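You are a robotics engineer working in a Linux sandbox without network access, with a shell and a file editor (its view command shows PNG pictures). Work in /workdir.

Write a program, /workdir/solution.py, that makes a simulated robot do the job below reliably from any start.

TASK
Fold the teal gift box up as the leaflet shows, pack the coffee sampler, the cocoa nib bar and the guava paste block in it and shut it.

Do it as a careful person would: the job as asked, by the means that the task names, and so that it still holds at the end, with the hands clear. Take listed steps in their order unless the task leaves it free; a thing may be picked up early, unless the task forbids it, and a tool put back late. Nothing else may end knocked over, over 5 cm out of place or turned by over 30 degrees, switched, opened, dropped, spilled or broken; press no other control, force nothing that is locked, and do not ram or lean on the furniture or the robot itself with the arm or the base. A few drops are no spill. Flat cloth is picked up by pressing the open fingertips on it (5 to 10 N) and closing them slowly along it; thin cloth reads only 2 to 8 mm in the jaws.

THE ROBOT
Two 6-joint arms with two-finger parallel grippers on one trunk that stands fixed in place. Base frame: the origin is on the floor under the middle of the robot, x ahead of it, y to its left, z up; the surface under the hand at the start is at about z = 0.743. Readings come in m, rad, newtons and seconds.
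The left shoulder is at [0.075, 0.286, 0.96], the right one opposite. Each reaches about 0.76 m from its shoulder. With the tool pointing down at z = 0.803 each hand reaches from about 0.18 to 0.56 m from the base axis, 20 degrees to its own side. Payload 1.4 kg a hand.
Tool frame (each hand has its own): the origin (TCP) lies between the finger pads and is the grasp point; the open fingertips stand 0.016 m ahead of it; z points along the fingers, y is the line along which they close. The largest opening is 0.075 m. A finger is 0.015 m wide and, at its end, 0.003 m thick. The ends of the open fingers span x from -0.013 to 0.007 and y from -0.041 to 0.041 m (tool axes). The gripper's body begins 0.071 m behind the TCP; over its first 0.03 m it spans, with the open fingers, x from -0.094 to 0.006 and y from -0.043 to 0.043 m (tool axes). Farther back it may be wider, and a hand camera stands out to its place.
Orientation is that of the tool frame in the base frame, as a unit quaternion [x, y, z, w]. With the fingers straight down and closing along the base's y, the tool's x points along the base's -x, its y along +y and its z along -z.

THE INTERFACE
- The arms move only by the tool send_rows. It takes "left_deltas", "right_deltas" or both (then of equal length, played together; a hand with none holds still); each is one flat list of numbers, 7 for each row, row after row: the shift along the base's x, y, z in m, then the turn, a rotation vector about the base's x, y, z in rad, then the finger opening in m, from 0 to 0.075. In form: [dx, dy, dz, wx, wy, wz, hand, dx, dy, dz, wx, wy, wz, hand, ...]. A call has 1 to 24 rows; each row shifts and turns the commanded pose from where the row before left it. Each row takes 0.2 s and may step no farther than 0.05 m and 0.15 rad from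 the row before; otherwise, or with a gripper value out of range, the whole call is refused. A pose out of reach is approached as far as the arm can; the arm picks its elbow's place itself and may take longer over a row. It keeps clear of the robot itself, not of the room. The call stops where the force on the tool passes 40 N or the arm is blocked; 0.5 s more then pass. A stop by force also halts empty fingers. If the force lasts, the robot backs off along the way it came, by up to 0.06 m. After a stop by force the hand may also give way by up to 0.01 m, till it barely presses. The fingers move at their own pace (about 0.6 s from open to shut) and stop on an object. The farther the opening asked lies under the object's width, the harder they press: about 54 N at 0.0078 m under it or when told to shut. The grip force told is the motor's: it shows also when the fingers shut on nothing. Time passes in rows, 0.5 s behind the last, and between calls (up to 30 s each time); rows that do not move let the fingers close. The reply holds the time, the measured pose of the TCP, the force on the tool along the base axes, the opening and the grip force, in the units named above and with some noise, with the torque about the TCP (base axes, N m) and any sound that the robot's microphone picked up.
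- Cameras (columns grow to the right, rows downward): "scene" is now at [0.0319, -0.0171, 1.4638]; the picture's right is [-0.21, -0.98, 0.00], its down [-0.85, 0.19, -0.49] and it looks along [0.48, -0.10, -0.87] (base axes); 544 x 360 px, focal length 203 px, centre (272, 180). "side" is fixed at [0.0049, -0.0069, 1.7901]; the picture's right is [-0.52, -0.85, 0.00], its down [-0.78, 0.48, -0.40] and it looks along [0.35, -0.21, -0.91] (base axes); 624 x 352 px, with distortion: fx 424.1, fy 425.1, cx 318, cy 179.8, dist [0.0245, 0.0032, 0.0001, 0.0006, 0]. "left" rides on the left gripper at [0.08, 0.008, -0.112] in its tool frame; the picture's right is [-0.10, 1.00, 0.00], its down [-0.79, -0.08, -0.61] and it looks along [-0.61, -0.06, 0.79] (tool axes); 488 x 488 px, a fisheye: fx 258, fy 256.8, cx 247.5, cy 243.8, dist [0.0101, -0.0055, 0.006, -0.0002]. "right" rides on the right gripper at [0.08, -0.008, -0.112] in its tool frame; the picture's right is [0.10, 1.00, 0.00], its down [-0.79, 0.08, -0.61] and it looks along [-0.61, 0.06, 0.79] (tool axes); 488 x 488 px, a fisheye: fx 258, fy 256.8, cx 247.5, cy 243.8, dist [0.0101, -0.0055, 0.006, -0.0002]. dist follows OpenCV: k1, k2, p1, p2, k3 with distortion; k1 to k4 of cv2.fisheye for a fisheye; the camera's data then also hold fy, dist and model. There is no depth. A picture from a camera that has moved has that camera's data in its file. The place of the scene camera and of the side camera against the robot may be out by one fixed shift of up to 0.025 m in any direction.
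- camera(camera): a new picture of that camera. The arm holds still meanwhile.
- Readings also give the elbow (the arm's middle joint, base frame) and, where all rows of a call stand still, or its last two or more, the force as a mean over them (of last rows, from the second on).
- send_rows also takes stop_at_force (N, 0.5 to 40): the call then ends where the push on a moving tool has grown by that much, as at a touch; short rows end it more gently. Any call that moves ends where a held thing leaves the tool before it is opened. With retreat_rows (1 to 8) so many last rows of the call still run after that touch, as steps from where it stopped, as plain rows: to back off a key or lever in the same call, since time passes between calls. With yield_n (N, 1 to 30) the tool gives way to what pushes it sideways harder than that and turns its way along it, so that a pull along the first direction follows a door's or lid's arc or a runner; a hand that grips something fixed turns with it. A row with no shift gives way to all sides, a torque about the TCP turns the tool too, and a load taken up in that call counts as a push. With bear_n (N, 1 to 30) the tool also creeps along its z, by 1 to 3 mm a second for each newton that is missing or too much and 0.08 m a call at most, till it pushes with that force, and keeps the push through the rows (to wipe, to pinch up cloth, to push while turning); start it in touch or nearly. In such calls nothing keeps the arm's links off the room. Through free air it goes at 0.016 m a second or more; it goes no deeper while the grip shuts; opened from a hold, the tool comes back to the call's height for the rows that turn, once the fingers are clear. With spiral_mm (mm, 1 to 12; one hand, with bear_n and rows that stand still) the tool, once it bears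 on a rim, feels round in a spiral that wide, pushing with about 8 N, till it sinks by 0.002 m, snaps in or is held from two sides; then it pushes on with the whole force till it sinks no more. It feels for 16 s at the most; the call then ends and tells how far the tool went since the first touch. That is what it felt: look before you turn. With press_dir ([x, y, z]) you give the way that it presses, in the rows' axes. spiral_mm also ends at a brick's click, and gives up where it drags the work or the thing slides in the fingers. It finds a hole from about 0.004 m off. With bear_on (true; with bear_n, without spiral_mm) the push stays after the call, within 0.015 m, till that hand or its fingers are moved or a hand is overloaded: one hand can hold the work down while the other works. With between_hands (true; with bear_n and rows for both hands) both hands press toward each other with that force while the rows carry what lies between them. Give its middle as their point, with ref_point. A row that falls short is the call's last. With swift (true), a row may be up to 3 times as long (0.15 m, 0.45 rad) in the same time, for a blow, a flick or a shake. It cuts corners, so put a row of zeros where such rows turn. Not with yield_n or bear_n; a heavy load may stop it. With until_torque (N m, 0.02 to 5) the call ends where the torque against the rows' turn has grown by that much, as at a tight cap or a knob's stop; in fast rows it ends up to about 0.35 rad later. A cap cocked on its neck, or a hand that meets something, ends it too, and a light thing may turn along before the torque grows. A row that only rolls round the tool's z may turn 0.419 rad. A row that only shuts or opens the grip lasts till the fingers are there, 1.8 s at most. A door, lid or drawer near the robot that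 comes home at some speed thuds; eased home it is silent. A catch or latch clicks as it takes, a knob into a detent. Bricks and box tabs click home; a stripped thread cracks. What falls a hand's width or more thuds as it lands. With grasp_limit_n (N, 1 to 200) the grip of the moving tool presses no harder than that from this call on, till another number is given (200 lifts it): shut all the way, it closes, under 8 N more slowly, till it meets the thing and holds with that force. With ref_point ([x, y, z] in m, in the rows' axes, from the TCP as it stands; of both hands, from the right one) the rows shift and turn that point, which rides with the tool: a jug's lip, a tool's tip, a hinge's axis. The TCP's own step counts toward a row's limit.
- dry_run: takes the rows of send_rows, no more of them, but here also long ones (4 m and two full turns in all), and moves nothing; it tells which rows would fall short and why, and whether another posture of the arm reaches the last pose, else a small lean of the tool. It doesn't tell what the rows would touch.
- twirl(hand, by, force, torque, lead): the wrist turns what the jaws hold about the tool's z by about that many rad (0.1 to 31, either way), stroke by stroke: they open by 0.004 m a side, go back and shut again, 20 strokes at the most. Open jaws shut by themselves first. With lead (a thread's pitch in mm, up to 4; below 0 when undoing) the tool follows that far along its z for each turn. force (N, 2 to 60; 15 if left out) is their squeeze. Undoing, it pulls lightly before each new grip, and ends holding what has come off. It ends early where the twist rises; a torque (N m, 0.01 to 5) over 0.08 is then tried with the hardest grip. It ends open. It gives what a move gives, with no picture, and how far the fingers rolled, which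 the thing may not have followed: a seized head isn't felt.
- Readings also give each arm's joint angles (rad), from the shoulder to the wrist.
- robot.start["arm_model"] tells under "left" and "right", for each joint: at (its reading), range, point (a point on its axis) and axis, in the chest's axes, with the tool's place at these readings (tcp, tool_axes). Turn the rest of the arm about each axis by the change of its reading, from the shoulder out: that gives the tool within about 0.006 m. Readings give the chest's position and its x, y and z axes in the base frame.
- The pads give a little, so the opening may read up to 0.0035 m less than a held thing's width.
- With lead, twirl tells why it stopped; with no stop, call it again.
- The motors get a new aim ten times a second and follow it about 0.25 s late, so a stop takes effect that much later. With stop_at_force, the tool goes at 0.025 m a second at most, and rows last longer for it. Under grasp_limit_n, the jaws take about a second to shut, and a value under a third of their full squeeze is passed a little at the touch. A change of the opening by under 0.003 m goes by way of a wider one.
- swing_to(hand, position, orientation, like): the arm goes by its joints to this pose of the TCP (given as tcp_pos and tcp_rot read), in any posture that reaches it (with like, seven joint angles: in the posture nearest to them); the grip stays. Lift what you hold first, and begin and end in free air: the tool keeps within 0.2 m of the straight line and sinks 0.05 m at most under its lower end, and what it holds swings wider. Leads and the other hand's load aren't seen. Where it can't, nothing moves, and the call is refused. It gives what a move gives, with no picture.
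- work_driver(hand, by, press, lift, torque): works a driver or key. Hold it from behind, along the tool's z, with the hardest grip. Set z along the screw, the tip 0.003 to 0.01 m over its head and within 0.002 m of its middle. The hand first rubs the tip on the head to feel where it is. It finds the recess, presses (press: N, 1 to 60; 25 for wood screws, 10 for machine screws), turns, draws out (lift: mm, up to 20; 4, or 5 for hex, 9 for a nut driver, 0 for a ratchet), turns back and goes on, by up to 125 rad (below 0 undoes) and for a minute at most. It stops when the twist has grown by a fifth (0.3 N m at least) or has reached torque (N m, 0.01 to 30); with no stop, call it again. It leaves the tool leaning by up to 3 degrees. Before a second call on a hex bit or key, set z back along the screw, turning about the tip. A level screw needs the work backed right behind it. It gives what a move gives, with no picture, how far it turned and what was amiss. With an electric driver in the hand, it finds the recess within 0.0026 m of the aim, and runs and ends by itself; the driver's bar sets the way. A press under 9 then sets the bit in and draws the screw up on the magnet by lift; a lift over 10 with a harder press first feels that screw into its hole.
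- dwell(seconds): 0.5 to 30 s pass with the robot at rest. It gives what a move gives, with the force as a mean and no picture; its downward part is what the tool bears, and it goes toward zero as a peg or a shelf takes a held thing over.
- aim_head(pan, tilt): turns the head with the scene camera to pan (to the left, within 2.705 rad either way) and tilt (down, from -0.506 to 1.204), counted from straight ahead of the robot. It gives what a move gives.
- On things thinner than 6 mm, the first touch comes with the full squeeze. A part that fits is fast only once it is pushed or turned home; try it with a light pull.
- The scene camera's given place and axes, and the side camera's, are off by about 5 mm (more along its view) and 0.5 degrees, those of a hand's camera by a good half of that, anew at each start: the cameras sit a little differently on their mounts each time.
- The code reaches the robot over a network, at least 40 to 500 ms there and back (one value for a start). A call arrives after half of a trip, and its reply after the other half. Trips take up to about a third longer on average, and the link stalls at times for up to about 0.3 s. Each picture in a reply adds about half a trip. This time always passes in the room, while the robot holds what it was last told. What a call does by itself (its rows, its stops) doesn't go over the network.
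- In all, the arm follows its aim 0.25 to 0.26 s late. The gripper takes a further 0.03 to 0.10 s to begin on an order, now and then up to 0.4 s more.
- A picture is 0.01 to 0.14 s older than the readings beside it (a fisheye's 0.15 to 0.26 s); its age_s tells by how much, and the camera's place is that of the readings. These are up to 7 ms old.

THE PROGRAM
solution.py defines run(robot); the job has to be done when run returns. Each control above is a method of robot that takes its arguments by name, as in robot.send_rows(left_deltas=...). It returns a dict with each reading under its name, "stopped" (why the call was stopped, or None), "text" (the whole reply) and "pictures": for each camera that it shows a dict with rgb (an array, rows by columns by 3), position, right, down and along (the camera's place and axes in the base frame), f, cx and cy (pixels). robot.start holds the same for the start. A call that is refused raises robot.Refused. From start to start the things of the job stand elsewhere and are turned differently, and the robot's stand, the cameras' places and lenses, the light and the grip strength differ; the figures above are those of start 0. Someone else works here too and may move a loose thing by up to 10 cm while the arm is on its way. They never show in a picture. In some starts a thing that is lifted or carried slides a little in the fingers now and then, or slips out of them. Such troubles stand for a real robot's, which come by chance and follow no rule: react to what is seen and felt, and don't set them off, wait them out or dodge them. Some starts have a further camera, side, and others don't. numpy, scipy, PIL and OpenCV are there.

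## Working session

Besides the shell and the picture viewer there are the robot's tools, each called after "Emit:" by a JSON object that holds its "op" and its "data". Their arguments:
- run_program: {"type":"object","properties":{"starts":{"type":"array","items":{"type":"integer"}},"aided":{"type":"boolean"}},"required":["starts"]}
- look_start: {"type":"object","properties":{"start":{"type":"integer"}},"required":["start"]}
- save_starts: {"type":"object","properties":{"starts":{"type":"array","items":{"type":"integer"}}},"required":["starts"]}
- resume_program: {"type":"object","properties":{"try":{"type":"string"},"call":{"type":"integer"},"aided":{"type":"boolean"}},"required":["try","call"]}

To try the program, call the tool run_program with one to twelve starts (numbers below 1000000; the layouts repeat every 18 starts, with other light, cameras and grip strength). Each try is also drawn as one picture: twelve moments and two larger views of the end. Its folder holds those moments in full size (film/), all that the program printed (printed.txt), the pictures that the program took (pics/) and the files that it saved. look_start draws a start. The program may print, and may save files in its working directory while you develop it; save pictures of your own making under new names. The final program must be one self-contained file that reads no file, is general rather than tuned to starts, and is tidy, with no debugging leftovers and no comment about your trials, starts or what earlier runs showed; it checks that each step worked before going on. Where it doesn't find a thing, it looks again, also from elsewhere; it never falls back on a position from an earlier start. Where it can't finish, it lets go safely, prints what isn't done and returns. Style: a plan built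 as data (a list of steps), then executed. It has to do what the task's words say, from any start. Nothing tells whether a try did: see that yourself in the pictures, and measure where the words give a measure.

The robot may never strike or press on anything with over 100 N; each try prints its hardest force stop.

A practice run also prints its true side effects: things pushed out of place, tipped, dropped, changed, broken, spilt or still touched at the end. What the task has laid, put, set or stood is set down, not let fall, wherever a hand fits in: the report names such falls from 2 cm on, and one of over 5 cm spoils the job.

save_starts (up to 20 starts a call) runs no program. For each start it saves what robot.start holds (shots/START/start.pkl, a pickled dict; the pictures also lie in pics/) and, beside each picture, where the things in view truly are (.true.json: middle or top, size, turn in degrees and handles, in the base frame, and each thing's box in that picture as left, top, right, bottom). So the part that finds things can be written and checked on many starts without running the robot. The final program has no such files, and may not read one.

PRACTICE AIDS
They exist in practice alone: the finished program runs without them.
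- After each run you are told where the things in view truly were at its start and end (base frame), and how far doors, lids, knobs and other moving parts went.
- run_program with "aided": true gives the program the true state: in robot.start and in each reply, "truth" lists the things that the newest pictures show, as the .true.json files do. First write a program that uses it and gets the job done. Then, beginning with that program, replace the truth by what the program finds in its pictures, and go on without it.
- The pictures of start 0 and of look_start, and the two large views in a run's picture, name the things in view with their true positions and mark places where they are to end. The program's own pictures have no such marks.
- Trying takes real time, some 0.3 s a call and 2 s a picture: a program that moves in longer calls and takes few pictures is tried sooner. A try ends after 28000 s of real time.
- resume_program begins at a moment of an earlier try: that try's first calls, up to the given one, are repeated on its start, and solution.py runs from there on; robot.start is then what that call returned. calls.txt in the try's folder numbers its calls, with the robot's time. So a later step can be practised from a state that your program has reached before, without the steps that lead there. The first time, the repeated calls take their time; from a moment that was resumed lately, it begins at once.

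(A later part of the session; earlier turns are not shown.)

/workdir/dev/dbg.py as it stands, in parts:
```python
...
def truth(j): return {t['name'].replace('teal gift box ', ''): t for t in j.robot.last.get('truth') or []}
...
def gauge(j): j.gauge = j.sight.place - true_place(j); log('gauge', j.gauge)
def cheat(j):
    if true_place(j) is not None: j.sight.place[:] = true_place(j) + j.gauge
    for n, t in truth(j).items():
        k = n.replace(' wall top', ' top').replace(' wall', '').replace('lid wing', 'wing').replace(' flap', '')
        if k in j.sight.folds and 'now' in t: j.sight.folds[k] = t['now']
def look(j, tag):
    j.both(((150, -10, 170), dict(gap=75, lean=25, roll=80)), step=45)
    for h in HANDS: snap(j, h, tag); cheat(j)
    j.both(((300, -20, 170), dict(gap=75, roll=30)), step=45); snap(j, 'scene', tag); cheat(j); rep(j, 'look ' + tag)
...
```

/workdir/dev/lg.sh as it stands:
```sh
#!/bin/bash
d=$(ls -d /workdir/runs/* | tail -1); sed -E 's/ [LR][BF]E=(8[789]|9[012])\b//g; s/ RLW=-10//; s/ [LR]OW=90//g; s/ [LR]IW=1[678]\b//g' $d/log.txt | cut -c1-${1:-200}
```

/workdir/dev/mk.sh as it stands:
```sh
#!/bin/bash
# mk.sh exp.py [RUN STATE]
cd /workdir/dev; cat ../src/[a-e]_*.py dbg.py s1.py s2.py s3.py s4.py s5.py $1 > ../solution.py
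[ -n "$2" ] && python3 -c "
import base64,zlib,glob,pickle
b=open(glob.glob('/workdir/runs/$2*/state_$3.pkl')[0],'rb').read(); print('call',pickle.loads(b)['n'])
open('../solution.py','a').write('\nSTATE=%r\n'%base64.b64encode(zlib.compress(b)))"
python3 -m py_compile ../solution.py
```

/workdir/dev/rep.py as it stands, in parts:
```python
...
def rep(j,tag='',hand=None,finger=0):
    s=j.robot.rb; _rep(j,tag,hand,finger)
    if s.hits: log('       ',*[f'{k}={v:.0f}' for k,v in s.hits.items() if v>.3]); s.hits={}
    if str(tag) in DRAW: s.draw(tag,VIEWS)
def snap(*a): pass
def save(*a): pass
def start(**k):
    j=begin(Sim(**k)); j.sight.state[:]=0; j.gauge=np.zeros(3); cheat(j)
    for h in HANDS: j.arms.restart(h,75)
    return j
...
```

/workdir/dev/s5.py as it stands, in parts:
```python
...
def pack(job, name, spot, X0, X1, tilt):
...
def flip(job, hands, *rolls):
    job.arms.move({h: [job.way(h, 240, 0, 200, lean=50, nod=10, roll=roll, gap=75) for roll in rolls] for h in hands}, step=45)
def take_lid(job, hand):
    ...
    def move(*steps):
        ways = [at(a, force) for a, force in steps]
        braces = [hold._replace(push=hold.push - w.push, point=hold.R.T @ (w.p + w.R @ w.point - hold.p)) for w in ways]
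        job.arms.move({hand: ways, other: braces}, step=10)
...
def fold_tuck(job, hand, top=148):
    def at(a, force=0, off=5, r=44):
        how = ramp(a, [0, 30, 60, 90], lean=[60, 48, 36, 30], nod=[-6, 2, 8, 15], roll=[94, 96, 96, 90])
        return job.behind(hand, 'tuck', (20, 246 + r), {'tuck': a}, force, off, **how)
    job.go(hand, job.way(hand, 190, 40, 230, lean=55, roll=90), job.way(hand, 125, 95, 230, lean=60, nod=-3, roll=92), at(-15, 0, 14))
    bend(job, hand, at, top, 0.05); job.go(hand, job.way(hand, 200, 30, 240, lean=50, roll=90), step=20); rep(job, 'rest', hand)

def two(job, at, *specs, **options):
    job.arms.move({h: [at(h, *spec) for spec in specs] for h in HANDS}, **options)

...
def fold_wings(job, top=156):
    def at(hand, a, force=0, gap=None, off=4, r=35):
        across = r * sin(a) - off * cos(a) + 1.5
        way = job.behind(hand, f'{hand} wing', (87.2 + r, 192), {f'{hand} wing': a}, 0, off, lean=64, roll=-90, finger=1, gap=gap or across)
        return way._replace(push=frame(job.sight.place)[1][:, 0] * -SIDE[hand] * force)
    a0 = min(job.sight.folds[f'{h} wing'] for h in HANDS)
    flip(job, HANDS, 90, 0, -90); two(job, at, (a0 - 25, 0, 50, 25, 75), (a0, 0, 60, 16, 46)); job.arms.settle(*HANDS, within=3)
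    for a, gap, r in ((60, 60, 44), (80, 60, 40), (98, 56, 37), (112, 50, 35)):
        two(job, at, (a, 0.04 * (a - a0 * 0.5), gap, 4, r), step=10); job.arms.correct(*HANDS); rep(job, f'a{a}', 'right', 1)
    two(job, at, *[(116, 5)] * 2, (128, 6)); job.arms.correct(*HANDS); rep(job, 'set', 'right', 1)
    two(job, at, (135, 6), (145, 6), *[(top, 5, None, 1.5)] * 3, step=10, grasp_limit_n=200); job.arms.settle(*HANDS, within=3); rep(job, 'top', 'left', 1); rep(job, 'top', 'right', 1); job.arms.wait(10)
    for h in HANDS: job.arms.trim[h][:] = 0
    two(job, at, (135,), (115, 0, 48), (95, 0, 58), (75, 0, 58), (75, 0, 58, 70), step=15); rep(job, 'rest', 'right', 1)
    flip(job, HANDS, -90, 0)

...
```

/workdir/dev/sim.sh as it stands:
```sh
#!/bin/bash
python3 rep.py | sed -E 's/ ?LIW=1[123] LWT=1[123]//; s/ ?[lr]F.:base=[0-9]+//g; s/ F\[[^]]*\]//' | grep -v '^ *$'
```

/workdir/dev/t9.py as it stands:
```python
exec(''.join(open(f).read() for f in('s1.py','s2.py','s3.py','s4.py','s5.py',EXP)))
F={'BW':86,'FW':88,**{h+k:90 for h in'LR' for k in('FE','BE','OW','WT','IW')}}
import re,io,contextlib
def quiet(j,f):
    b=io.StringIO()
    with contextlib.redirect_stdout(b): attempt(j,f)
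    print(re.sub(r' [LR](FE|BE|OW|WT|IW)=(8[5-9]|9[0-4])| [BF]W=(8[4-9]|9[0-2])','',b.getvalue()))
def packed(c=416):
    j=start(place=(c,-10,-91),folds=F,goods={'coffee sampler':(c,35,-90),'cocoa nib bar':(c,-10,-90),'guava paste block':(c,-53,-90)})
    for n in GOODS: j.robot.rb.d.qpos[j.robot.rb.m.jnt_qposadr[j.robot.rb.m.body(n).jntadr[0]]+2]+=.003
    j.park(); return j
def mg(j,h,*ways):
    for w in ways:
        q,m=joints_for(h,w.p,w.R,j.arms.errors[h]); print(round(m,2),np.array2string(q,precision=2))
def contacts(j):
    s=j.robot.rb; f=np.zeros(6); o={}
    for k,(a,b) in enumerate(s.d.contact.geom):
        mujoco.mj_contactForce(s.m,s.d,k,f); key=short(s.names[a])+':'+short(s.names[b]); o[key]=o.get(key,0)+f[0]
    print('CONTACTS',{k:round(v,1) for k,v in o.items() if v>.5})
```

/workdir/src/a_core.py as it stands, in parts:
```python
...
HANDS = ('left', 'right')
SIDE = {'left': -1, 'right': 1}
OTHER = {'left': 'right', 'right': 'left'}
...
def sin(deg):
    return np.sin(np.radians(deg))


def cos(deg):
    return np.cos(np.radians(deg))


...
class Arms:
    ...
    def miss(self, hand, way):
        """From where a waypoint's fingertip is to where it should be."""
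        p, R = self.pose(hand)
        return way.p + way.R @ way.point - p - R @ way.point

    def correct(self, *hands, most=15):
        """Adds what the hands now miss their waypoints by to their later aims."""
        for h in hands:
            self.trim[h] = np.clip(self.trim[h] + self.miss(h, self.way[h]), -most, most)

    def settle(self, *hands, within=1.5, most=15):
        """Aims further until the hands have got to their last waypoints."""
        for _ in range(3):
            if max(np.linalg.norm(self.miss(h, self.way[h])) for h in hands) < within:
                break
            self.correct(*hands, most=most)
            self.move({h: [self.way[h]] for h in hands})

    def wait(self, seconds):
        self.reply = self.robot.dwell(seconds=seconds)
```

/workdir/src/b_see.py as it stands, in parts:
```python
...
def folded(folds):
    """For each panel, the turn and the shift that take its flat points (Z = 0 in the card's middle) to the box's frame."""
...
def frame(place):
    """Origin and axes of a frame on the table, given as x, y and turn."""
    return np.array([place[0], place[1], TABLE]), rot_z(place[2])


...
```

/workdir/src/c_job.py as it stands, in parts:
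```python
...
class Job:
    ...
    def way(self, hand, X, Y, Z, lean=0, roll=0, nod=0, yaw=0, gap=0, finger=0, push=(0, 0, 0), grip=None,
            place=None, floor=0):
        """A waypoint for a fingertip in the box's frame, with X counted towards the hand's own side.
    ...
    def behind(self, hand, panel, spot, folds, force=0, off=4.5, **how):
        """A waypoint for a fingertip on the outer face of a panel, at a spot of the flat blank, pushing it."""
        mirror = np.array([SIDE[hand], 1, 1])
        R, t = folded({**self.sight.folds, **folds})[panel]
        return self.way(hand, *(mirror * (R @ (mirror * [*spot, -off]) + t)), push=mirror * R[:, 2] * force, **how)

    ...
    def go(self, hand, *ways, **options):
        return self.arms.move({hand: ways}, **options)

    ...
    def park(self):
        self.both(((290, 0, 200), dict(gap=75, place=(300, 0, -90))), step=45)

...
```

```bash
cd /workdir/dev; grep -n "mu=" rep.py | cut -c1-250; cat > e30.py <<'EOF'
def start_wings(job, top=118):
    def at(hand, a, grip, r=26, up=0, place=None):
        return job.behind(hand, f'{hand} wing', (87.2 + r, 190 + up + max(r - 26, 0) * 0.4), {f'{hand} wing': a}, off=0, lean=60, roll=90, yaw=-a, grip=grip, place=place)
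    flip(job, ['left'], -90, 0, 90); two(job, at, (0, 60, 100), (0, 60, 70)); job.arms.settle(*HANDS, within=3); two(job, at, (0, 60), step=15)
    two(job, at, *[(0, 0)] * 5, grasp_limit_n=200); rep(job, 'grip', 'left'); rep(job, 'grip', 'right')
    near = np.array([350, 0, -90]); two(job, at, (0, 0, 26, 4), (0, 0, 26, 4, near), (0, 0, 26, 0, near), step=12); job.sight.place[:] = near; rep(job, 'moved', 'right')
    two(job, at, *[(a, 0) for a in np.linspace(0, 45, 4)], step=15); back = 0.57 * top
    for h in HANDS:
        job.go(h, *[at(h, a, 0) for a in np.linspace(60, top, 5)], step=15); job.arms.settle(h, within=3); rep(job, 'top', h); job.arms.wait(8); job.arms.trim[h][:] = 0
        job.go(h, *[at(h, a, 0) for a in np.linspace(top - 15, back, 3)], step=15); rep(job, 'back', h)
    two(job, at, *[(back, 30)] * 3, (back, 30, 80), step=15); rep(job, 'rest', 'right')
def shut(job, hand='right', top=132):
    def on(panel, spot, tilt, tuck):
        R, t = folded({**job.sight.folds, 'lid': tilt + 90 - job.sight.folds['back'], 'tuck': tuck})[panel]
        return (R @ [0, spot, -1.5] + t)[1:]
    def pinch(tilt, tuck, press=0, r=34, wider=0, up=0):
        """One fingertip on the tuck, the other behind the lid, which leans forward by tilt."""
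        nod = max(tilt - 90 + tuck / 2, -20); Y, Z = on('tuck', 246.1 + r, tilt, tuck) + (up + 4) * np.array([-sin(nod), cos(nod)]) - wider / 2 * np.array([cos(nod), sin(nod)])
        span = (r * sin(tuck) - 1.5 * cos(tuck) + 1.5) / cos(tilt - nod)
        return job.way(hand, 10, Y, Z, lean=42, roll=90, nod=nod, finger=-1, gap=span + wider, push=(0, press * sin(tilt), -press * cos(tilt)))
    def flat(tilt, nod, gap, press, up=0):
        Y, Z = on('lid', 246.1 - 24, tilt, 0)
        return job.way(hand, 10, Y, Z + 4 + up, lean=42, roll=90, nod=nod, finger=1, gap=gap, push=(0, -press * cos(tilt), -press * sin(tilt)))
    def stop(off, out=0, up=0): return job.way(OTHER[hand], 30 + out, -66 - off, 25 + out * 0.3 + up, lean=50, nod=25, roll=90)
    def both(*ways): job.go(hand, *ways, step=8)
    a = job.sight.folds['tuck']; back = -3
    job.arms.move({hand: [job.way(hand, 170, 25, 225, lean=42, roll=90, grip=60), pinch(0, a, wider=20, up=24)], OTHER[hand]: [stop(20, 130, 60), stop(14, 20), stop(1)]}); job.arms.settle(*HANDS)
    both(pinch(0, a, wider=20, up=2), pinch(back, 95, 3, wider=8), pinch(back, 108, 6, wider=2), pinch(back, 122, 8)); rep(job, 'bent', hand, -1); job.arms.correct(hand)
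    both(pinch(back, 128, 8), *[pinch(back, top, 7)] * 3); rep(job, 'pinched', hand, -1); job.arms.correct(hand)
    for lid in (15, 30, 45, 60, 72): both(pinch(lid, top, 5)); rep(job, f'lid{lid} {job.arms.miss(hand, job.arms.way[hand]).round()}', hand, -1); job.arms.correct(hand)
    snap(job, 'scene', 'half')
    both(pinch(73, 125, 2, 30), pinch(74, 112, 0, 22)); rep(job, 'eased', hand, -1)
    both(flat(74, 30, 34, 2), flat(75, 12, 60, 3)); rep(job, 'off', hand, 1)
    both(flat(82, 12, 60, 5), flat(90, 12, 60, 10), flat(90, 12, 60, 16)); rep(job, 'pressed', hand, 1); job.arms.wait(10)
    job.arms.move({hand: [flat(90, 12, 60, 0, 4), flat(90, 12, 60, 0, 70)], OTHER[hand]: [stop(14, 20), stop(20, 130, 60)]}, step=15); rep(job, 'shut', hand)
def lid_work(j):
    off = take_lid(j, 'left'); fold_tuck(j, 'right', 130); j.sight.folds['tuck'] = 76; j.go('left', *off); cheat(j); save(j, 'tuck')
    start_wings(j); j.sight.folds.update({'left wing': 68, 'right wing': 68}); cheat(j); save(j, 'w1'); fold_wings(j)
    look(j, 'flaps'); save(j, 'flaps'); shut(j); look(j, 'shut')
def main(j):
    j.sight.folds.update(front=90, back=85, lid=0, tuck=0); snap(j, 'scene', 'goods'); T0 = truth(j); cheat(j)
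    for n, X0, X1, tilt in (('coffee sampler', -42, -45, 9), ('cocoa nib bar', 16, 3, 0), ('guava paste block', 52, 50, -9)):
        t = T0[n]; pack(j, n, (t['centre'][0] * 1e3 + j.gauge[0], t['centre'][1] * 1e3 + j.gauge[1], t['yaw']), X0, X1, tilt); cheat(j)
    look(j, 'packed'); save(j, 'packed'); lid_work(j)
EOF
python3 - <<'EOF'
s=open('/workdir/dev/s5.py').read()
s=s.replace("for a, gap, r in ((60, 60, 44), (80, 60, 40), (98, 56, 37), (112, 50, 35)):","for a, gap, r in ((82, 60, 42), (98, 56, 38), (112, 50, 35)):").replace("0.04 * (a - a0 * 0.5)","0.07 * (a - a0 * 0.7)")
open('/workdir/dev/s5.py','w').write(s)
EOF
time ./sim.sh <<'EOF'
EXP='e30.py'; exec(open('t9.py').read())
j=packed(400); quiet(j, lid_work)
EOF
```

```text
52:    def __init__(s,place=(350,0,-90),folds={},goods={},seed=None,mu=(.5,.75,.35),err=1.):
6 in l[ 58  72 146] g75 box[402  -8 -89]
7 grip l[ 58  73 146] g3 box[401  -8 -90]
        lpalm:LLW=1 lF+:lid=62 lF-:lid=109 lF+:LLW=46 lF+2:LLW=3 lF-:LLW=18 lF-2:LLW=3 lF-3:LLW=2 lF+3:LLW=3
9 a16 [ 1.  0. -1.] [-1.  0.  0.] r[ 20  71 230] g-3 box[401  -8 -90] TF=16
        lF+:lid=9 lF-:lid=4 lF+:LLW=3 lF+2:LLW=4 lF+3:LLW=4 lF-:LLW=4 lF-2:LLW=6 lF-3:LLW=3 rF-2:TF=0 rF-:TF=3 rF+:TF=1
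10 a32 [-3. -0. -2.] [1. 0. 0.] r[ 20  62 228] g-3 box[401  -8 -91] TF=26
        lF+:lid=8 lF-:lid=4 rF-:TF=1 rF+:TF=3 lF+:LLW=3 lF+2:LLW=5 lF+3:LLW=5 lF-:LLW=4 lF-2:LLW=6 lF-3:LLW=3
11 a49 [-1. -1. -1.] [2. 0. 0.] r[ 19  50 222] g-3 box[401  -7 -91] TF=44
        lF+:lid=9 lF-:lid=4 rF+:TF=4 lF+:LLW=3 lF+2:LLW=5 lF+3:LLW=5 lF-:LLW=4 lF-2:LLW=6 lF-3:LLW=3
12 a65 [-2. -1. -1.] [ 1. -0.  1.] r[ 19  42 213] g-3 box[401  -7 -91] lid=2 TF=60
        lF+:lid=9 lF-:lid=4 rF+:TF=5 lF+:LLW=3 lF+2:LLW=5 lF+3:LLW=5 lF-:LLW=4 lF-2:LLW=6 lF-3:LLW=3
13 a81 [-3. -1. -3.] [ 1. -0.  1.] r[ 19  37 203] g-3 box[402  -7 -91] lid=2 TF=75
        lF+:lid=7 lF-:lid=4 rF+:TF=6 lF+:LLW=3 lF+2:LLW=5 lF+3:LLW=5 lF-:LLW=4 lF-2:LLW=6 lF-3:LLW=3
14 a98 [-4. -1. -1.] [-0. -0.  1.] r[ 19  35 189] g-3 box[402  -7 -91] lid=2 TF=95
        lF+:lid=6 lF-:lid=4 rF+:TF=7 lF+:LLW=3 lF+2:LLW=5 lF+3:LLW=5 lF-:LLW=4 lF-2:LLW=7 lF-3:LLW=3
15 a114 [-4. -1. -5.] [-0. -0.  0.] r[ 19  36 181] g-3 box[401  -7 -91] lid=2 TF=108
        lF+:lid=3 lF-:lid=3 rF+:TF=8 lF+:LLW=4 lF+2:LLW=6 lF+3:LLW=5 lF-:LLW=4 lF-2:LLW=7 lF-3:LLW=4
16 a130 [-3. -1. -7.] [-1.  0.  0.] r[ 19  40 171] g-3 box[401  -8 -91] TF=124
        lF+:lid=6 lF-:lid=12 rF+:TF=8 lF+:LLW=5 lF+2:LLW=5 lF+3:LLW=5 lF-:LLW=4 lF-2:LLW=7 lF-3:LLW=4 rF-:TF=10
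19 top r[ 19  40 166] g-3 box[401  -7 -91] TF=130
        lF+:lid=6 lF-:lid=12 rF-:TF=10 lF+:LLW=4 lF+2:LLW=5 lF+3:LLW=5 lF-:LLW=4 lF-2:LLW=7 lF-3:LLW=5
23 rest r[200  29 239] g-3 box[401  -8 -91] TF=77
        lF+:lid=8 lF-:lid=15 rF-:TF=8 lF+:LLW=5 lF+2:LLW=5 lF+3:LLW=5 lF-:LLW=4 lF-2:LLW=7 lF-3:LLW=4 rF+:TF=4
30 grip l[113  70 128] g3 box[407  -7 -90] lid=2 TF=77
        lF+:lid=3 lF-:lid=3 lF+:LLW=24 lF+2:LLW=3 lF+3:LLW=3 lF-:LLW=20 lF-2:LLW=3 lF-3:LLW=2 lpalm:LLW=2 rF-:RLW=15 rF+:RLW=31
30 grip r[113  71 130] g3 box[407  -7 -90] lid=2 TF=77
31 moved r[114  76 130] g3 box[363   1 -89] lid=2 TF=77
        rF-:RLW=32 rF+:RLW=24 lF+:LLW=34 lF-:LLW=38
36 top l[ 38  37 131] g11 box[361 -72 -74] tilt2 z0.7481 LLW=79 lid=-3 RLW=76 TF=76
        rF-:RLW=24 rF+:RLW=39 lF+:LLW=61 lF-:LLW=88 lF-2:TF=92 lF-:TF=30 lF-3:TF=21
38 back l[ 93  44 131] g3 box[355 -17 -84] tilt3 z0.7503 LLW=64 RLW=53 TF=77
        lF-:TF=38 lF-2:TF=18 lF-3:TF=18 rF-:RLW=26 rF+:RLW=33 lF+:LLW=60 lF-:LLW=77
42 top r[ 50  50 136] g12 box[342  47 -93] tilt9 z0.7578 LLW=80 lid=2 RLW=91 TF=74
        rF-:RLW=80 rF+:RLW=71 lF+:LLW=28 lF-:LLW=28 rF-:TF=75 lF-:TF=31 rF-2:TF=98
44 back r[ 93  51 139] g3 box[343   7 -89] tilt1 z0.748 LLW=69 lid=-7 RLW=71 TF=77
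        rF-:TF=34 rF-2:TF=27 rF-:RLW=69 rF+:RLW=65 lF+:LLW=15 lF-:LLW=17
45 rest r[118  -1 156] g30 box[346   5 -90] LLW=48 RLW=53 TF=77
        rF-:RLW=31 rF+:RLW=16 lF+:LLW=10 lF-:LLW=9 lF-:TF=1
49 a82 r[ 96  29 134] g60 box[346   6 -90] LLW=82 RLW=83 TF=77
        lF+:LLW=3 rF+:RLW=3
50 a98 r[ 86  32 135] g56 box[346   6 -90] LLW=98 RLW=97 TF=77
        rF+:RLW=4 lF+:LLW=5
51 a112 r[ 78  36 135] g50 box[346   6 -90] LLW=111 lid=2 RLW=109 TF=77
        rF+:RLW=5 lF+:LLW=6
52 set r[ 72  43 135] g32 box[346   6 -90] LLW=127 lid=4 RLW=124 TF=77
        rF+:RLW=7 lF+:LLW=8 lF-:lid=3
54 top l[ 54  53 133] g19 box[355  11 -90] LLW=160 lid=2 RLW=152 TF=77
        lF-:lid=14 rF+:RLW=14 lF+:LLW=13 rF-:lid=26 lF-2:lid=1
54 top r[ 55  54 134] g19 box[355  11 -90] LLW=160 lid=2 RLW=152 TF=77
56 rest r[164  54 133] g58 box[368  36 -87] LLW=94 RLW=90 TF=77
        lF-:lid=6 rF-:lid=6 rF+:RLW=9 lF+:LLW=7 lF-2:lid=4
59 look flaps  box[368  36 -86] LLW=94 RLW=90 TF=77
unreachable [(20, array([433.,  18., 968.]), [0.51, 1.12, 0.24, 1.68, 0.78, -0.94]), (21, array([433.,  18., 968.]), [0.51, 1.12, 0.24, 1.68, 0.78, -0.94])] 22
TROUBLE the right hand cannot reach 392
59 trouble  box[368  36 -86] LLW=94 RLW=90 TF=77
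real	1m5.705s
user	1m5.537s
sys	0m0.072s
```

```bash
cd /workdir/dev; python3 - <<'EOF'
s=open('e30.py').read()
a=s.index("    two(job, at, *[(a, 0) for a in np.linspace(0, 45, 4)]"); b=s.index('def shut')
s=s[:a]+'''    def on(hand, a, force=0, r=30, gap=44):
        way = job.behind(hand, f'{hand} wing', (87.2 + r, 190), {f'{hand} wing': a}, 0, 2.5, lean=52, roll=90, yaw=-58, finger=1, gap=gap)
        return way._replace(push=frame(job.sight.place)[1][:, 0] * -SIDE[hand] * force)
    two(job, at, *[(a, 0) for a in np.linspace(0, 68, 6)], step=15); rep(job, 'turned', 'right')
    two(job, on, (70, 2, 27, 14), (72, 3, 28, 26), (76, 3), (90, 4), step=8); rep(job, 'a90', 'right', 1); job.arms.correct(*HANDS)
    two(job, on, (104, 5), (top, 6), step=8); job.arms.settle(*HANDS, within=3); rep(job, 'top', 'left', 1); rep(job, 'top', 'right', 1); job.arms.wait(6)
    for h in HANDS: job.arms.trim[h][:] = 0
    two(job, on, (90, 2), (58, 0), (58, 0, 90), step=15); rep(job, 'rest', 'right')
'''+s[b:]
s=s.replace("off=0, lean=60, roll=90, yaw=-a","off=0, lean=60 - a / 8, roll=90, yaw=-a").replace('def start_wings(job, top=118)','def start_wings(job, top=116)').replace('near = np.array([350,','near = np.array([342,')
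open('e30.py','w').write(s)
EOF
sed -i 's/mu=(.5,.75,.35)/mu=(.5,.55,.35)/' rep.py
time ./sim.sh <<'EOF' | grep -v '^   '
EXP='e30.py'; exec(open('t9.py').read())
j=packed(400); quiet(j, lid_work)
EOF
```

```text
6 in l[ 58  72 146] g75 box[402  -8 -89]
7 grip l[ 58  73 146] g3 box[401  -8 -90]
9 a16 [ 0. -0. -1.] [-1.  0.  0.] r[ 20  71 231] g-3 box[401  -8 -90] TF=16
10 a32 [-2. -1. -2.] [1. 0. 0.] r[ 19  61 229] g-3 box[401  -8 -91] TF=26
11 a49 [-1. -1. -1.] [2. 0. 0.] r[ 19  49 222] g-3 box[401  -7 -91] TF=44
12 a65 [-2. -2. -1.] [ 1. -0.  1.] r[ 18  42 213] g-3 box[401  -7 -91] lid=2 TF=61
13 a81 [-2. -2. -2.] [ 1. -0.  1.] r[ 18  36 203] g-3 box[402  -7 -91] lid=2 TF=77
14 a98 [-3. -2. -1.] [ 0. -0.  1.] r[ 18  34 189] g-3 box[402  -7 -91] lid=2 TF=96
15 a114 [-3. -1. -5.] [-0.  0.  0.] r[ 19  36 180] g-3 box[401  -7 -91] lid=2 TF=108
16 a130 [-3. -1. -6.] [-1.  0.  0.] r[ 19  40 170] g-3 box[401  -8 -91] TF=125
19 top r[ 19  39 166] g-3 box[401  -7 -91] TF=130
23 rest r[200  29 239] g-3 box[401  -8 -91] TF=77
30 grip l[113  70 128] g3 box[407  -7 -90] lid=3 TF=77
30 grip r[113  71 130] g3 box[407  -7 -90] lid=3 TF=77
31 moved r[113  76 130] g3 box[354   1 -89] lid=2 TF=77
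32 turned r[ 97  45 130] g3 box[345   1 -88] LLW=67 RLW=70 TF=77
33 a90 r[139  42 118] g42 box[345   0 -88] LLW=31 lid=9 RLW=33 TF=94
37 top l[146  42 123] g41 box[350   1 -89] LLW=31 lid=11 RLW=33 TF=100
37 top r[142  42 122] g42 box[350   1 -89] LLW=31 lid=11 RLW=33 TF=100
39 rest r[120 -15 135] g44 box[339   0 -88] LLW=31 RLW=33 TF=77
43 a82 r[ 93  29 137] g60 box[330   2 -87] LLW=32 lid=16 RLW=34 TF=77
44 a98 r[ 84  31 136] g56 box[325   4 -87] LLW=31 lid=14 RLW=33 TF=77
45 a112 r[ 75  35 134] g50 box[324   5 -87] LLW=31 lid=13 RLW=33 TF=77
46 set r[ 68  39 134] g31 box[323   5 -88] LLW=31 lid=9 RLW=33 TF=77
47 top l[ 56  54 134] g17 box[323   5 -87] LLW=31 lid=5 RLW=33 TF=77
47 top r[ 55  53 133] g17 box[323   5 -87] LLW=31 lid=5 RLW=33 TF=77
49 rest r[164  54 133] g58 box[320   5 -87] LLW=31 lid=4 RLW=33 TF=77
52 look flaps  box[322   6 -86] LLW=31 lid=4 RLW=33 TF=77
unreachable [(16, array([226., 138., 844.]), [0.59, -0.63, 3.1, -0.19, 1.11, -0.91]), (17, array([228., 120., 828.]), [0.69, -0.34, 3.11, -0.52, 1.19, -0.83])] 22
TROUBLE the left hand cannot reach 395
52 trouble  box[322   6 -86] LLW=31 lid=4 RLW=33 TF=77
real	0m57.500s
user	0m56.516s
sys	0m0.152s
```

```bash
cd /workdir/dev; python3 - <<'EOF'
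s=open('e30.py').read()
s=s.replace("def on(hand, a, force=0, r=30, gap=44)","def on(hand, a, force=0, r=34, gap=42)").replace("0, 2.5, lean=52, roll=90, yaw=-58,","0, 2.5, lean=72, roll=90, yaw=-54,").replace("lean=60 - a / 8, roll=90, yaw=-a","lean=68, roll=90, yaw=-a")
s=s.replace("(87.2 + r, 190), {f'{hand} wing': a}, 0, 2.5","(87.2 + r, 186), {f'{hand} wing': a}, 0, 2.5").replace("(70, 2, 27, 14), (72, 3, 28, 26)","(70, 2, 28, 14), (72, 3, 30, 26)")
s=s.replace("def stop(off, out=0, up=0): return job.way(OTHER[hand], 30 + out, -66 - off, 25 + out * 0.3 + up, lean=50, nod=25, roll=90)","def stop(off, out=0, up=0): return job.way(OTHER[hand], 30 + out, -66 - off, 25 + out * 0.3 + up, lean=45, nod=12, roll=90)")
open('e30.py','w').write(s)
EOF
time ./sim.sh <<'EOF'
EXP='e30.py'; exec(open('t9.py').read())
F['TF']=76
j=packed(400); j.sight.folds['tuck']=76
def m(j):
    flip(j,['left'],0,-90); start_wings(j); j.sight.folds.update({'left wing': 68, 'right wing': 68}); cheat(j); fold_wings(j); look(j,'flaps'); shut(j); look(j,'shut')
quiet(j, m)
EOF
```

```text
7 grip l[113  70 130] g3 box[405  -6 -91] lid=2 TF=76
        rF-:RLW=21 rF+:RLW=16 lF+:LLW=10 lF-:LLW=10
7 grip r[113  70 130] g3 box[405  -6 -91] lid=2 TF=76
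8 moved r[114  76 130] g3 box[355   2 -89] lid=2 TF=76
        rF-:RLW=27 rF+:RLW=14 lF+:LLW=12 lF-:LLW=11
9 turned r[ 96  45 130] g3 box[349   1 -88] LLW=67 RLW=69 TF=76
        rF-:RLW=18 rF+:RLW=14 lF+:LLW=18 lF-:LLW=14
10 a90 r[ 98  45 134] g43 box[331  -8 -81] LLW=45 RLW=66 TF=76
        rF-:RLW=13 rF+:RLW=10 lF+:LLW=7 lF-:LLW=9 lF-:TF=7 lF+2:LLW=1 rF-:TF=2
14 top l[ 62  35 126] g42 box[317 -55 -62] LLW=31 RLW=75 TF=76
        lF-:TF=3 rF+:RLW=12 lF+:LLW=15 lF-2:TF=8 lF+2:LLW=3 lF+3:LLW=12 lpalm:LLW=5 rF+2:TF=1
14 top r[ 62  38 127] g42 box[317 -55 -62] LLW=31 RLW=75 TF=76
unreachable [(8, array([312., 129., 876.]), [0.56, -0.14, 3.09, -1.06, 1.51, -0.02])] 9
TROUBLE the left hand cannot reach 5
15 trouble  box[317 -55 -62] LLW=31 RLW=75 TF=76
real	0m15.811s
user	0m15.900s
sys	0m0.067s
```

```bash
cd /workdir/dev; python3 - <<'EOF'
s=open('e30.py').read()
a=s.index("    def on(hand, a, force"); b=s.index('def shut')
s=s[:a]+'''    two(job, at, *[(a, 0) for a in np.linspace(0, top, 6)], step=15); rep(job, 'top', 'right'); job.arms.wait(5); back = 0.56 * top
    two(job, at, (top * 0.8, 0), (back, 0), *[(back, 30)] * 3, (back, 30, 80), step=15); rep(job, 'rest', 'right')
def fold_wings(job, top=156):
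    def at(hand, a, force=0, gap=None, off=4, r=35, finger=1, out=0):
        across = r * sin(a) - off * cos(a) + 1.5
        way = job.behind(hand, f'{hand} wing', (87.2 + r, 192), {f'{hand} wing': a}, 0, off, lean=64, roll=-90, finger=finger, gap=gap or across)
        inward = frame(job.sight.place)[1][:, 0] * -SIDE[hand]
        return way._replace(push=inward * force, p=way.p - inward * out)
    def fork(hand, a, force=0, out=0): return at(hand, a, force, 26, 3, 36, -1, out)
    a0 = min(job.sight.folds[f'{h} wing'] for h in HANDS)
    flip(job, HANDS, 90, 0, -90); two(job, fork, (a0, 0, 70), (a0, 0, 30)); job.arms.settle(*HANDS, within=2); two(job, fork, (a0, 0, 0), step=10); rep(job, 'fork', 'right', -1)
    for a in (60, 80, 98, 114):
        two(job, fork, (a, 0.055 * (a - a0 * 0.5)), step=10); job.arms.correct(*HANDS); rep(job, f'f{a}', 'right', -1)
    job.arms.wait(5)
    for h in HANDS: job.arms.trim[h][:] = 0
    two(job, fork, (90, 2), (62, 0), (62, 0, 16), step=12); rep(job, 'rest', 'right', -1)
    two(job, at, (66, 0, 60, 4, 40, 1, 22), (66, 0, 60, 4, 40, 1, 22), (66, 0, 60, 4, 40), step=12)
    for a, gap, r in ((84, 60, 38), (98, 56, 36), (112, 50, 35)):
        two(job, at, (a, 0.08 * (a - 50), gap, 4, r), step=10); job.arms.correct(*HANDS); rep(job, f'a{a}', 'right', 1)
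    two(job, at, *[(116, 5)] * 2, (128, 6)); job.arms.correct(*HANDS); rep(job, 'set', 'right', 1)
    two(job, at, (135, 6), (145, 6), *[(top, 5, None, 1.5)] * 3, step=10, grasp_limit_n=200); job.arms.settle(*HANDS, within=3); rep(job, 'top', 'left', 1); rep(job, 'top', 'right', 1); job.arms.wait(10)
    for h in HANDS: job.arms.trim[h][:] = 0
    two(job, at, (135,), (115, 0, 48), (95, 0, 58), (85, 0, 58), (85, 0, 58, 4, 35, 1, 80), step=15); rep(job, 'rest', 'right', 1)
    flip(job, HANDS, -90, 0)
'''+s[b:]
s=s.replace("def start_wings(job, top=116)","def start_wings(job, top=72)").replace("lean=68, roll=90, yaw=-a","lean=62 - a / 10, roll=90, yaw=-a").replace("'left wing': 68, 'right wing': 68","'left wing': 41, 'right wing': 41")
open('e30.py','w').write(s)
EOF
time ./sim.sh <<'EOF'
EXP='e30.py'; exec(open('t9.py').read())
F['TF']=76
j=start(place=(400,-10,-91),folds=F); j.park(); j.sight.folds['tuck']=76
def m(j):
    flip(j,['left'],0,-90); start_wings(j); j.sight.folds.update({'left wing': 41, 'right wing': 41}); cheat(j); fold_wings(j); look(j,'flaps'); shut(j); look(j,'shut')
quiet(j, m)
EOF
```

```text
7 grip l[113  71 130] g3 box[407  -6 -91] lid=2 TF=76
        rF-:RLW=28 rF+:RLW=53 lF+:LLW=131 lF-:LLW=136
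7 grip r[113  71 130] g3 box[407  -6 -91] lid=2 TF=76
8 moved r[114  74 130] g3 box[351   3 -90] lid=4 TF=76
        rF-:RLW=18 rF+:RLW=14 lF+:LLW=24 lF-:LLW=23
9 top r[ 95  45 131] g3 box[346   0 -87] LLW=70 RLW=75 TF=76
        rF-:RLW=25 rF+:RLW=16 lF+:LLW=33 lF-:LLW=35
11 rest r[148  20 155] g30 box[350   1 -87] LLW=40 RLW=42 TF=76
        rF-:RLW=19 rF+:RLW=16 lF+:LLW=22 lF-:LLW=18
15 fork r[117  50 133] g26 box[351   2 -86] LLW=40 RLW=42 TF=76
16 f60 r[106  40 135] g26 box[348   1 -87] LLW=41 lid=3 RLW=45 TF=76
        lF-:LLW=1 rF-:RLW=1
17 f80 r[105  42 135] g27 box[348   0 -87] LLW=44 lid=3 RLW=48 TF=76
        rF-:RLW=8 rF+:RLW=3 lF+:LLW=3 lF-:LLW=8
18 f98 r[103  51 136] g28 box[350   0 -87] LLW=51 lid=8 RLW=56 TF=76
        rF-:RLW=25 rF+:RLW=13 lF+:LLW=13 lF-:LLW=25
19 f114 r[102  67 131] g29 box[355   0 -87] tilt14 z0.7595 LLW=57 lid=22 RLW=62 TF=76
        rF-:RLW=39 rF+:RLW=13 lF+:LLW=12 lF-:LLW=36
21 rest r[123  40 134] g26 box[344   0 -86] LLW=39 lid=11 RLW=42 TF=76
        rF-:RLW=40 rF+:RLW=19 lF+:LLW=16 lF-:LLW=37
23 a84 r[ 91  31 135] g60 box[356   3 -87] LLW=39 lid=10 RLW=42 TF=76
        rF+:RLW=1
24 a98 r[ 84  33 134] g56 box[357   3 -87] LLW=39 lid=10 RLW=42 TF=76
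        rF+:RLW=0 lF+:LLW=0
25 a112 r[ 76  35 135] g50 box[359   3 -87] LLW=39 lid=10 RLW=42 TF=76
26 set r[ 68  40 136] g32 box[351   6 -87] LLW=31 lid=7 RLW=32 TF=76
        lF+3:LLW=2 rF+2:RLW=5 rF-:lid=5 rF+:RLW=1 lF+2:LLW=0 lF-:lid=2 rF+3:RLW=4
30 top l[ 57  57 135] g18 box[348   1 -88] tilt6 z0.7512 LLW=17 lid=14 RLW=15 TF=76
        lF-:lid=6 rF-:lid=6 rF+3:RLW=5 lF+3:LLW=4 lpalm:LLW=7 rpalm:RLW=5
30 top r[ 58  56 132] g18 box[348   1 -88] tilt6 z0.7512 LLW=17 lid=14 RLW=15 TF=76
32 rest r[174  36 134] g58 box[348   1 -88] LLW=24 lid=11 RLW=22 TF=76
        lF-:lid=3 rF-:lid=1 rpalm:RLW=6 rF+3:RLW=2 lpalm:LLW=7 lF+3:LLW=1
35 look flaps  box[348   1 -87] LLW=24 lid=11 RLW=22 TF=76
38 bent r[  9  40 166] g34 box[367   5 -90] tilt19 z0.7649 LLW=24 lid=47 RLW=22 TF=93
        lF+2:FW=1 rF-:TF=5 rF+:lid=4
39 pinched r[ 12  39 166] g30 box[377   0 -88] tilt12 z0.7571 LLW=24 lid=46 RLW=22 TF=90
        rF+:lid=7 rF-:TF=8
40 lid15 [-11.   3.   1.] r[ 14  26 157] g31 box[399  -1 -87] LLW=20 lid=41 RLW=20 TF=82
        rF+:lid=3 rF-:TF=6
41 lid30 [-12.   3.  -3.] r[ 13   6 145] g31 box[398  -1 -87] tilt2 z0.7474 LLW=15 lid=48 RLW=15 TF=81
        rF+:lid=2 rF-:TF=2
42 lid45 [-8.  2. -7.] r[ 13 -16 128] g31 box[398  -1 -87] tilt7 z0.7527 LLW=9 lid=56 RLW=9 TF=82
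        rF+:lid=2 rF-:TF=2
43 lid60 [-11.  -1. -10.] r[ 10 -24 106] g31 box[397   0 -87] tilt8 z0.7534 LLW=2 lid=65 RLW=2 TF=83
        rF+:lid=3 rF-:TF=2
44 lid72 [-16.  -3. -18.] r[  7 -22  92] g31 box[398   0 -87] tilt6 z0.7515 LLW=-2 lid=71 RLW=-3 TF=85
        rF+:lid=4 rF-:TF=3 rF-:lF+2=1 rF-:lF+3=1 rF-2:lpalm=2
45 eased r[  3 -54  81] g27 box[395   1 -88] tilt22 z0.7672 LLW=-12 lid=78 RLW=-12 TF=76
        rF+:lid=5 rF-:TF=2 rF-2:lpalm=2
46 off r[  5 -47  82] g60 box[395  -2 -90] tilt38 z0.7819 LLW=-17 lid=82 RLW=-17 TF=75
        rF+:lid=5 lpalm:LLW=1
47 pressed r[ 69 -99   3] g60 box[449  -7 -91] tilt88 z0.806 LLW=-7 lid=44 RLW=-7 TF=77
        rF+:lid=3 lpalm:LLW=1 rF+:table=8
49 shut r[  9 -66 129] g60 box[453  -6 -92] tilt88 z0.806 LLW=-7 lid=45 RLW=-7 TF=77
        rF+:table=8 rF+:TF=1
51 look shut  box[453  -6 -92] tilt88 z0.806 LLW=-7 lid=44 RLW=-7 TF=77
real	0m17.849s
user	0m17.753s
sys	0m0.076s
```

```bash
cd /workdir/dev; python3 - <<'EOF'
s=open('e30.py').read()
a=s.index("    def fork(hand"); b=s.index("    two(job, at, *[(116, 5)] * 2")
s=s[:a]+'''    a0 = min(job.sight.folds[f'{h} wing'] for h in HANDS)
    flip(job, HANDS, 90, 0, -90); two(job, at, (a0, 0, 60, 4, 44, 1, 70), (a0, 0, 60, 4, 44, 1, 22)); job.arms.settle(*HANDS, within=2)
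    for a, gap, r in ((66, 60, 43), (82, 60, 40), (98, 56, 37), (112, 50, 35)):
        two(job, at, (a, 0.07 * (a - a0 * 0.7), gap, 4, r), step=10); job.arms.correct(*HANDS); rep(job, f'a{a}', 'right', 1)
'''+s[b:]
s=s.replace("def start_wings(job, top=72)","def start_wings(job, top=90)").replace("lean=62 - a / 10, roll=90, yaw=-a","lean=71, roll=90, yaw=-a").replace("'left wing': 41, 'right wing': 41","'left wing': 52, 'right wing': 52")
s=s.replace("def at(hand, a, grip, r=26, up=0, place=None):","def at(hand, a, grip, r=32, up=0, place=None):").replace("190 + up + max(r - 26, 0) * 0.4","186 + up + max(r - 32, 0) * 0.35").replace("(0, 0, 26, 4), (0, 0, 26, 4, near), (0, 0, 26, 0, near)","(0, 0, 32, 4), (0, 0, 32, 4, near), (0, 0, 32, 0, near)").replace("near = np.array([342,","near = np.array([346,")
open('e30.py','w').write(s)
EOF
time ./sim.sh <<'EOF'
EXP='e30.py'; exec(open('t9.py').read())
F['TF']=76
j=packed(400); j.sight.folds['tuck']=76
def m(j):
    flip(j,['left'],0,-90); start_wings(j); j.sight.folds.update({'left wing': 52, 'right wing': 52}); cheat(j); fold_wings(j); look(j,'flaps'); shut(j); look(j,'shut')
quiet(j, m)
EOF
```

```text
7 grip l[119  70 126] g3 box[407  -7 -90] lid=2 TF=76
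        rF-:RLW=57 rF+:RLW=42 lF+:LLW=29 lF-:LLW=27
7 grip r[119  71 126] g3 box[407  -7 -90] lid=2 TF=76
8 moved r[120  75 126] g3 box[359   2 -89] TF=76
        rF-:RLW=37 rF+:RLW=29 lF+:LLW=27 lF-:LLW=13
9 top r[ 87  37 126] g3 box[352  -1 -88] LLW=88 RLW=92 TF=76
        rF-:RLW=34 rF+:RLW=51 lF+:LLW=21 lF-:LLW=16
11 rest r[138  10 147] g30 box[353  -1 -87] LLW=50 RLW=52 TF=76
        rF-:RLW=29 rF+:RLW=45 lF+:LLW=29 lF-:LLW=17
15 a66 r[107  32 136] g60 box[355   0 -86] LLW=67 lid=2 RLW=66 TF=76
        lF+:LLW=2 rF+:RLW=2
16 a82 r[ 97  31 136] g60 box[355   0 -86] LLW=84 lid=3 RLW=81 TF=76
        rF+:RLW=3 lF+:LLW=4
17 a98 r[ 86  33 136] g56 box[355   0 -86] LLW=100 lid=5 RLW=95 TF=76
        rF+:RLW=4 lF+:LLW=5
18 a112 r[ 78  36 135] g50 box[354   0 -86] LLW=114 lid=5 RLW=108 TF=76
        rF+:RLW=5 lF+:LLW=6
19 set r[ 71  42 134] g32 box[353   0 -86] LLW=130 lid=5 RLW=121 TF=76
        rF+:RLW=10 lF+:LLW=9 lF-:lid=11 rF-:lid=3
21 top l[ 54  53 132] g19 box[359  12 -87] LLW=162 lid=3 RLW=146 TF=76
        lF-:lid=15 rF-:lid=14 rF+:RLW=14 lF+:LLW=11 lF-2:lid=2
21 top r[ 54  53 134] g19 box[359  12 -87] LLW=162 lid=3 RLW=146 TF=76
23 rest r[174  36 134] g58 box[370  43 -84] LLW=96 RLW=86 TF=76
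        lF-:lid=8 lF-2:lid=3 rF-:lid=11 rF+:RLW=9 lF+:LLW=7 lF-3:lid=2
26 look flaps  box[372  44 -83] LLW=96 RLW=86 TF=76
unreachable [(18, array([434.,   2., 970.]), [0.49, 1.01, 0.44, 1.62, 0.79, -1.05]), (19, array([438.,  29., 968.]), [0.53, 1.13, 0.24, 1.71, 0.77, -1.0])] 21
TROUBLE the right hand cannot reach 5
26 trouble  box[372  44 -83] LLW=96 RLW=86 TF=76
real	0m38.657s
user	0m38.029s
sys	0m0.110s
```

```bash
cd /workdir/dev; sed -i 's/near = np.array(\[346,/near = np.array([340,/' e30.py; ./mk.sh e30.py 055 clicked
```

```text
call 306
```

Emit:
{"op": "resume_program", "data": {"try": "055_start4", "call": 306, "aided": true}}

```text
start 4: the program ran to its end; ended at 990 s after 78 calls; force stops 0; side effects: none; picture: runs/057_start4/film.png
truly, at the start (base frame, m): teal gift box middle [0.388, -0.04, 0.744], turned -82.0 degrees; coffee sampler middle [0.506, 0.228, 0.753], turned -143.0 degrees; teal gift box inside top [0.392, -0.039, 0.746], turned -82.0 degrees; cocoa nib bar middle [0.626, 0.323, 0.751], turned -95.0 degrees; guava paste block middle [0.291, -0.434, 0.751], turned -54.0 degrees; teal gift box right front ear middle [0.313, -0.174, 0.744], turned to -0.0 degrees (shut 90.0, open 0.0); teal gift box front wall middle [0.295, -0.052, 0.744], turned to 0.0 degrees (shut 90.0, open 0.0); teal gift box right outer wall middle [0.406, -0.169, 0.744], turned to -0.0 degrees (shut 90.0, open 0.0); teal gift box right wall top middle [0.411, -0.205, 0.744], turned to 0.0 degrees (shut 90.0, open 0.0); teal gift box right inner wall middle [0.416, -0.24, 0.744], turned to 0.0 degrees (shut 90.0, open 0.0); teal gift box right back ear middle [0.497, -0.148, 0.744], turned to 0.0 degrees (shut 90.0, open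 0.0); teal gift box left front ear middle [0.28, 0.069, 0.744], turned to -0.0 degrees (shut 90.0, open 0.0); teal gift box back wall middle [0.482, -0.026, 0.744], turned to -0.0 degrees (shut 90.0, open 0.0); teal gift box left outer wall middle [0.37, 0.09, 0.745], turned to 0.0 degrees (shut 90.0, open 0.0); teal gift box left wall top middle [0.365, 0.126, 0.745], turned to 0.0 degrees (shut 90.0, open 0.0); teal gift box left back ear middle [0.463, 0.095, 0.744], turned to 0.0 degrees (shut 90.0, open 0.0)
truly, at the end (base frame, m): teal gift box middle [0.422, -0.009, 0.744], turned -93.0 degrees; coffee sampler middle [0.428, 0.041, 0.756], turned -93.0 degrees; teal gift box inside top [0.426, -0.009, 0.746], turned -93.0 degrees; cocoa nib bar middle [0.423, -0.007, 0.754], turned -96.0 degrees; guava paste block middle [0.426, -0.064, 0.754], turned -97.0 degrees; teal gift box right lid wing middle [0.492, -0.123, 0.87], turned to -9.8 degrees (shut 90.0, open 0.0); teal gift box left lid wing middle [0.497, 0.099, 0.87], turned to 1.4 degrees (shut 90.0, open 0.0); teal gift box left wall top middle [0.426, 0.086, 0.81], turned to 89.0 degrees (shut 90.0, open 0.0); teal gift box tuck flap middle [0.469, -0.011, 0.937], turned to 77.8 degrees (shut 90.0, open 0.0); teal gift box right wall top middle [0.418, -0.104, 0.81], turned to 89.4 degrees (shut 90.0, open 0.0); teal gift box left outer wall middle [0.426, 0.09, 0.777], turned to 89.6 degrees (shut 90.0, open 0.0); teal gift box left back ear middle [0.463, 0.085, 0.778], turned to 89.5 degrees (shut 90.0, open 0.0); teal gift box left inner wall middle [0.426, 0.083, 0.778], turned to 90.4 degrees (shut 90.0, open 0.0); teal gift box left front ear middle [0.393, 0.088, 0.775], turned to 89.6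 degrees (shut 90.0, open 0.0); teal gift box right back ear middle [0.454, -0.105, 0.778], turned to 89.5 degrees (shut 90.0, open 0.0); teal gift box right outer wall middle [0.417, -0.107, 0.777], turned to 89.6 degrees (shut 90.0, open 0.0)
truly, parts that move: teal gift box right front ear turns from 90 (shut) to 0 (open) degrees: -0 at the start, -0 to -0 on the way, -0 at the end; teal gift box front wall turns from 90 (shut) to 0 (open) degrees: 0 at the start, 0 to 91.2 on the way, 91 at the end; teal gift box right outer wall turns from 90 (shut) to 0 (open) degrees: -0 at the start, -0 to 90.4 on the way, 89.6 at the end; teal gift box right wall top turns from 90 (shut) to 0 (open) degrees: 0 at the start, 0 to 90.8 on the way, 89.4 at the end; teal gift box right inner wall turns from 90 (shut) to 0 (open) degrees: 0 at the start, 0 to 89.9 on the way, 89.9 at the end; teal gift box right back ear turns from 90 (shut) to 0 (open) degrees: 0 at the start, 0 to 89.5 on the way, 89.5 at the end; teal gift box left front ear turns from 90 (shut) to 0 (open) degrees: -0 at the start, -0 to 90.5 on the way, 89.6 at the end; teal gift box back wall turns from 90 (shut) to 0 (open) degrees: -0 at the start, -0 to 85.1 on the way, 84.8 at the end
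```

```bash
cd /workdir/dev; sed -i 's|sed -E .s/ \[LR\]\[BF\]E=(8\[789\]\|9\[012\])\\b//g;|sed -E '"'"'s/ [LR][BF]E=(8[789]\|9[012])\\b//g; s/ [LR]IW=(89\|90)//g; s/ [LR]WT=(89\|90\|91)//g;|' lg.sh; ./lg.sh
```

```text
coffee sampler (np.float64(507.4578826945844), np.float64(226.49003127267486), -144.0) 22 0.8122541751758346
313 grip l[232  73   6] g45 F[-1 -4  2] box[421  -6 -92] BW=85
317 over l[44 -2 84] g45 F[ 8 10  0] box[421  -6 -92] BW=85 FW=91
319 low l[42  3 42] g45 F[-1 -4  2] box[421  -6 -92] BW=85 FW=91
320 down l[46  1 14] g45 F[-1 -2  2] box[421  -6 -92] BW=85 FW=91
322 out l[261 -31 168] g75 F[ 0 -8 -2] box[421  -6 -92]
[('coffe', array([-47.,   4.,  13.]), 2, 0), ('cocoa', array([-336.,  193.,    8.]), -3, 0), ('guava', array([ 432., -115.,    8.]), 38, 0)]
cocoa nib bar (np.float64(627.4578826945844), np.float64(326.49003127267486), -95.0) 28 0.8301104904875982
329 grip l[337 194   7] g40 F[-1  4  1] box[421  -6 -92]
331 over l[-17  -1  80] g40 F[-6 -6 -1] box[421  -6 -92] BW=85 FW=91
333 low l[-17   4  35] g40 F[-3 -3  1] box[421  -6 -92] BW=85 FW=91
334 down l[-10   6  10] g40 F[3 1 3] box[421  -6 -92] BW=85 FW=91
336 out l[260 -32 168] g74 F[ 0 -9 -3] box[421  -6 -92]
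[('coffe', array([-50.,   4.,  13.]), 1, 0), ('cocoa', array([ 5.,  0., 11.]), -4, 0), ('guava', array([ 432., -115.,    8.]), 38, 0)]
guava paste block (np.float64(292.4578826945844), np.float64(-430.50996872732514), -54.0) 22 0.6160071538256502
341 grip r[ 434 -112    6] g41 F[-1  0  1] box[421  -6 -92] BW=85 FW=91
343 over r[52 -1 83] g41 F[-5  4  1] box[421  -6 -92] BW=85 FW=91
346 low r[53  3 37] g41 F[-1 -1 -1] box[421  -6 -92] BW=85 FW=91
347 down r[50  3 12] g41 F[-1  1  1] box[421  -6 -92] BW=85 FW=91
349 out r[259 -30 171] g75 F[ 1 -9 -4] box[421  -7 -91]
[('coffe', array([-50.,   5.,  13.]), 0, 0), ('cocoa', array([-1.,  1., 11.]), -4, 0), ('guava', array([56.,  7., 11.]), -5, 0)]
354 look packed  box[421  -7 -91]
== state packed at call 354 t=917
361 in l[ 59  75 146] g74 F[ 1 -7  0] box[421  -7 -91] BW=85 FW=91
362 grip l[ 58  75 146] g2 F[-1  1  4] box[422  -7 -92] BW=85 FW=91
364 a16 [-6.  1.  2.] [-3. -1.  1.] r[ 20  80 227] g0 F[0 8 1] box[423  -7 -92] BW=85 TF=10
365 a32 [-4.  2. -1.] [ 2. -1. -0.] r[ 22  66 227] g0 F[-1 11  1] box[422  -6 -92] BW=85 lid=2 TF=16
366 a49 [-5.  2. -2.] [ 2. -1. -0.] r[ 22  56 223] g0 F[-2 15  4] box[422  -7 -92] BW=85 lid=2 TF=26
367 a65 [-10.   2.  -8.] [ 2. -0. -1.] r[ 22  52 220] g0 F[1 9 5] box[423  -7 -93] BW=85 lid=2 TF=31
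368 a81 [ 3. -4. -1.] [ 1. -0. -1.] r[ 16  33 201] g0 F[-1  6  5] box[423  -7 -93] BW=85 lid=2 TF=76
369 a98 [ 1. -1.  4.] [ 1.  3. -2.] r[ 19  33 184] g0 F[0 2 6] box[423  -9 -93] BW=85 TF=100
370 a114 [-1.  2.  4.] [ 1.  2. -2.] r[ 22  35 172] g0 F[-2  2  7] box[423  -9 -93] BW=85 TF=118
371 a130 [-2.  2.  2.] [ 3.  3. -2.] r[ 22  41 162] g0 F[ 0 -5  4] box[423  -9 -93] BW=85 lid=2 TF=134
374 top r[ 20  38 164] g0 F[-2  5  3] box[423  -9 -93] BW=85 TF=132
378 rest r[198  29 241] g0 F[-2 -5 -2] box[422  -8 -93] BW=85 FW=91 TF=78
== state tuck at call 379 t=979
unreachable [(4, array([508., 193., 895.]), [-0.08, 1.01, 0.97, 1.58, 0.36, -1.91])] 7
EXC Trouble('the left hand cannot reach') ['main:1010', 'lid_work:1004', 'start_wings:958', 'two:896', 'move:220']
381 exc l[242 -37 191] g75 F[-3  6  1] box[422  -9 -93] TF=78
   other finger [241.8  37.3 203.3]
382 exc r[195  35 241] g0 F[-1 -4  0] box[422  -9 -93] TF=78
   other finger [194.9  35.8 240.9]
end t= 987.5
```

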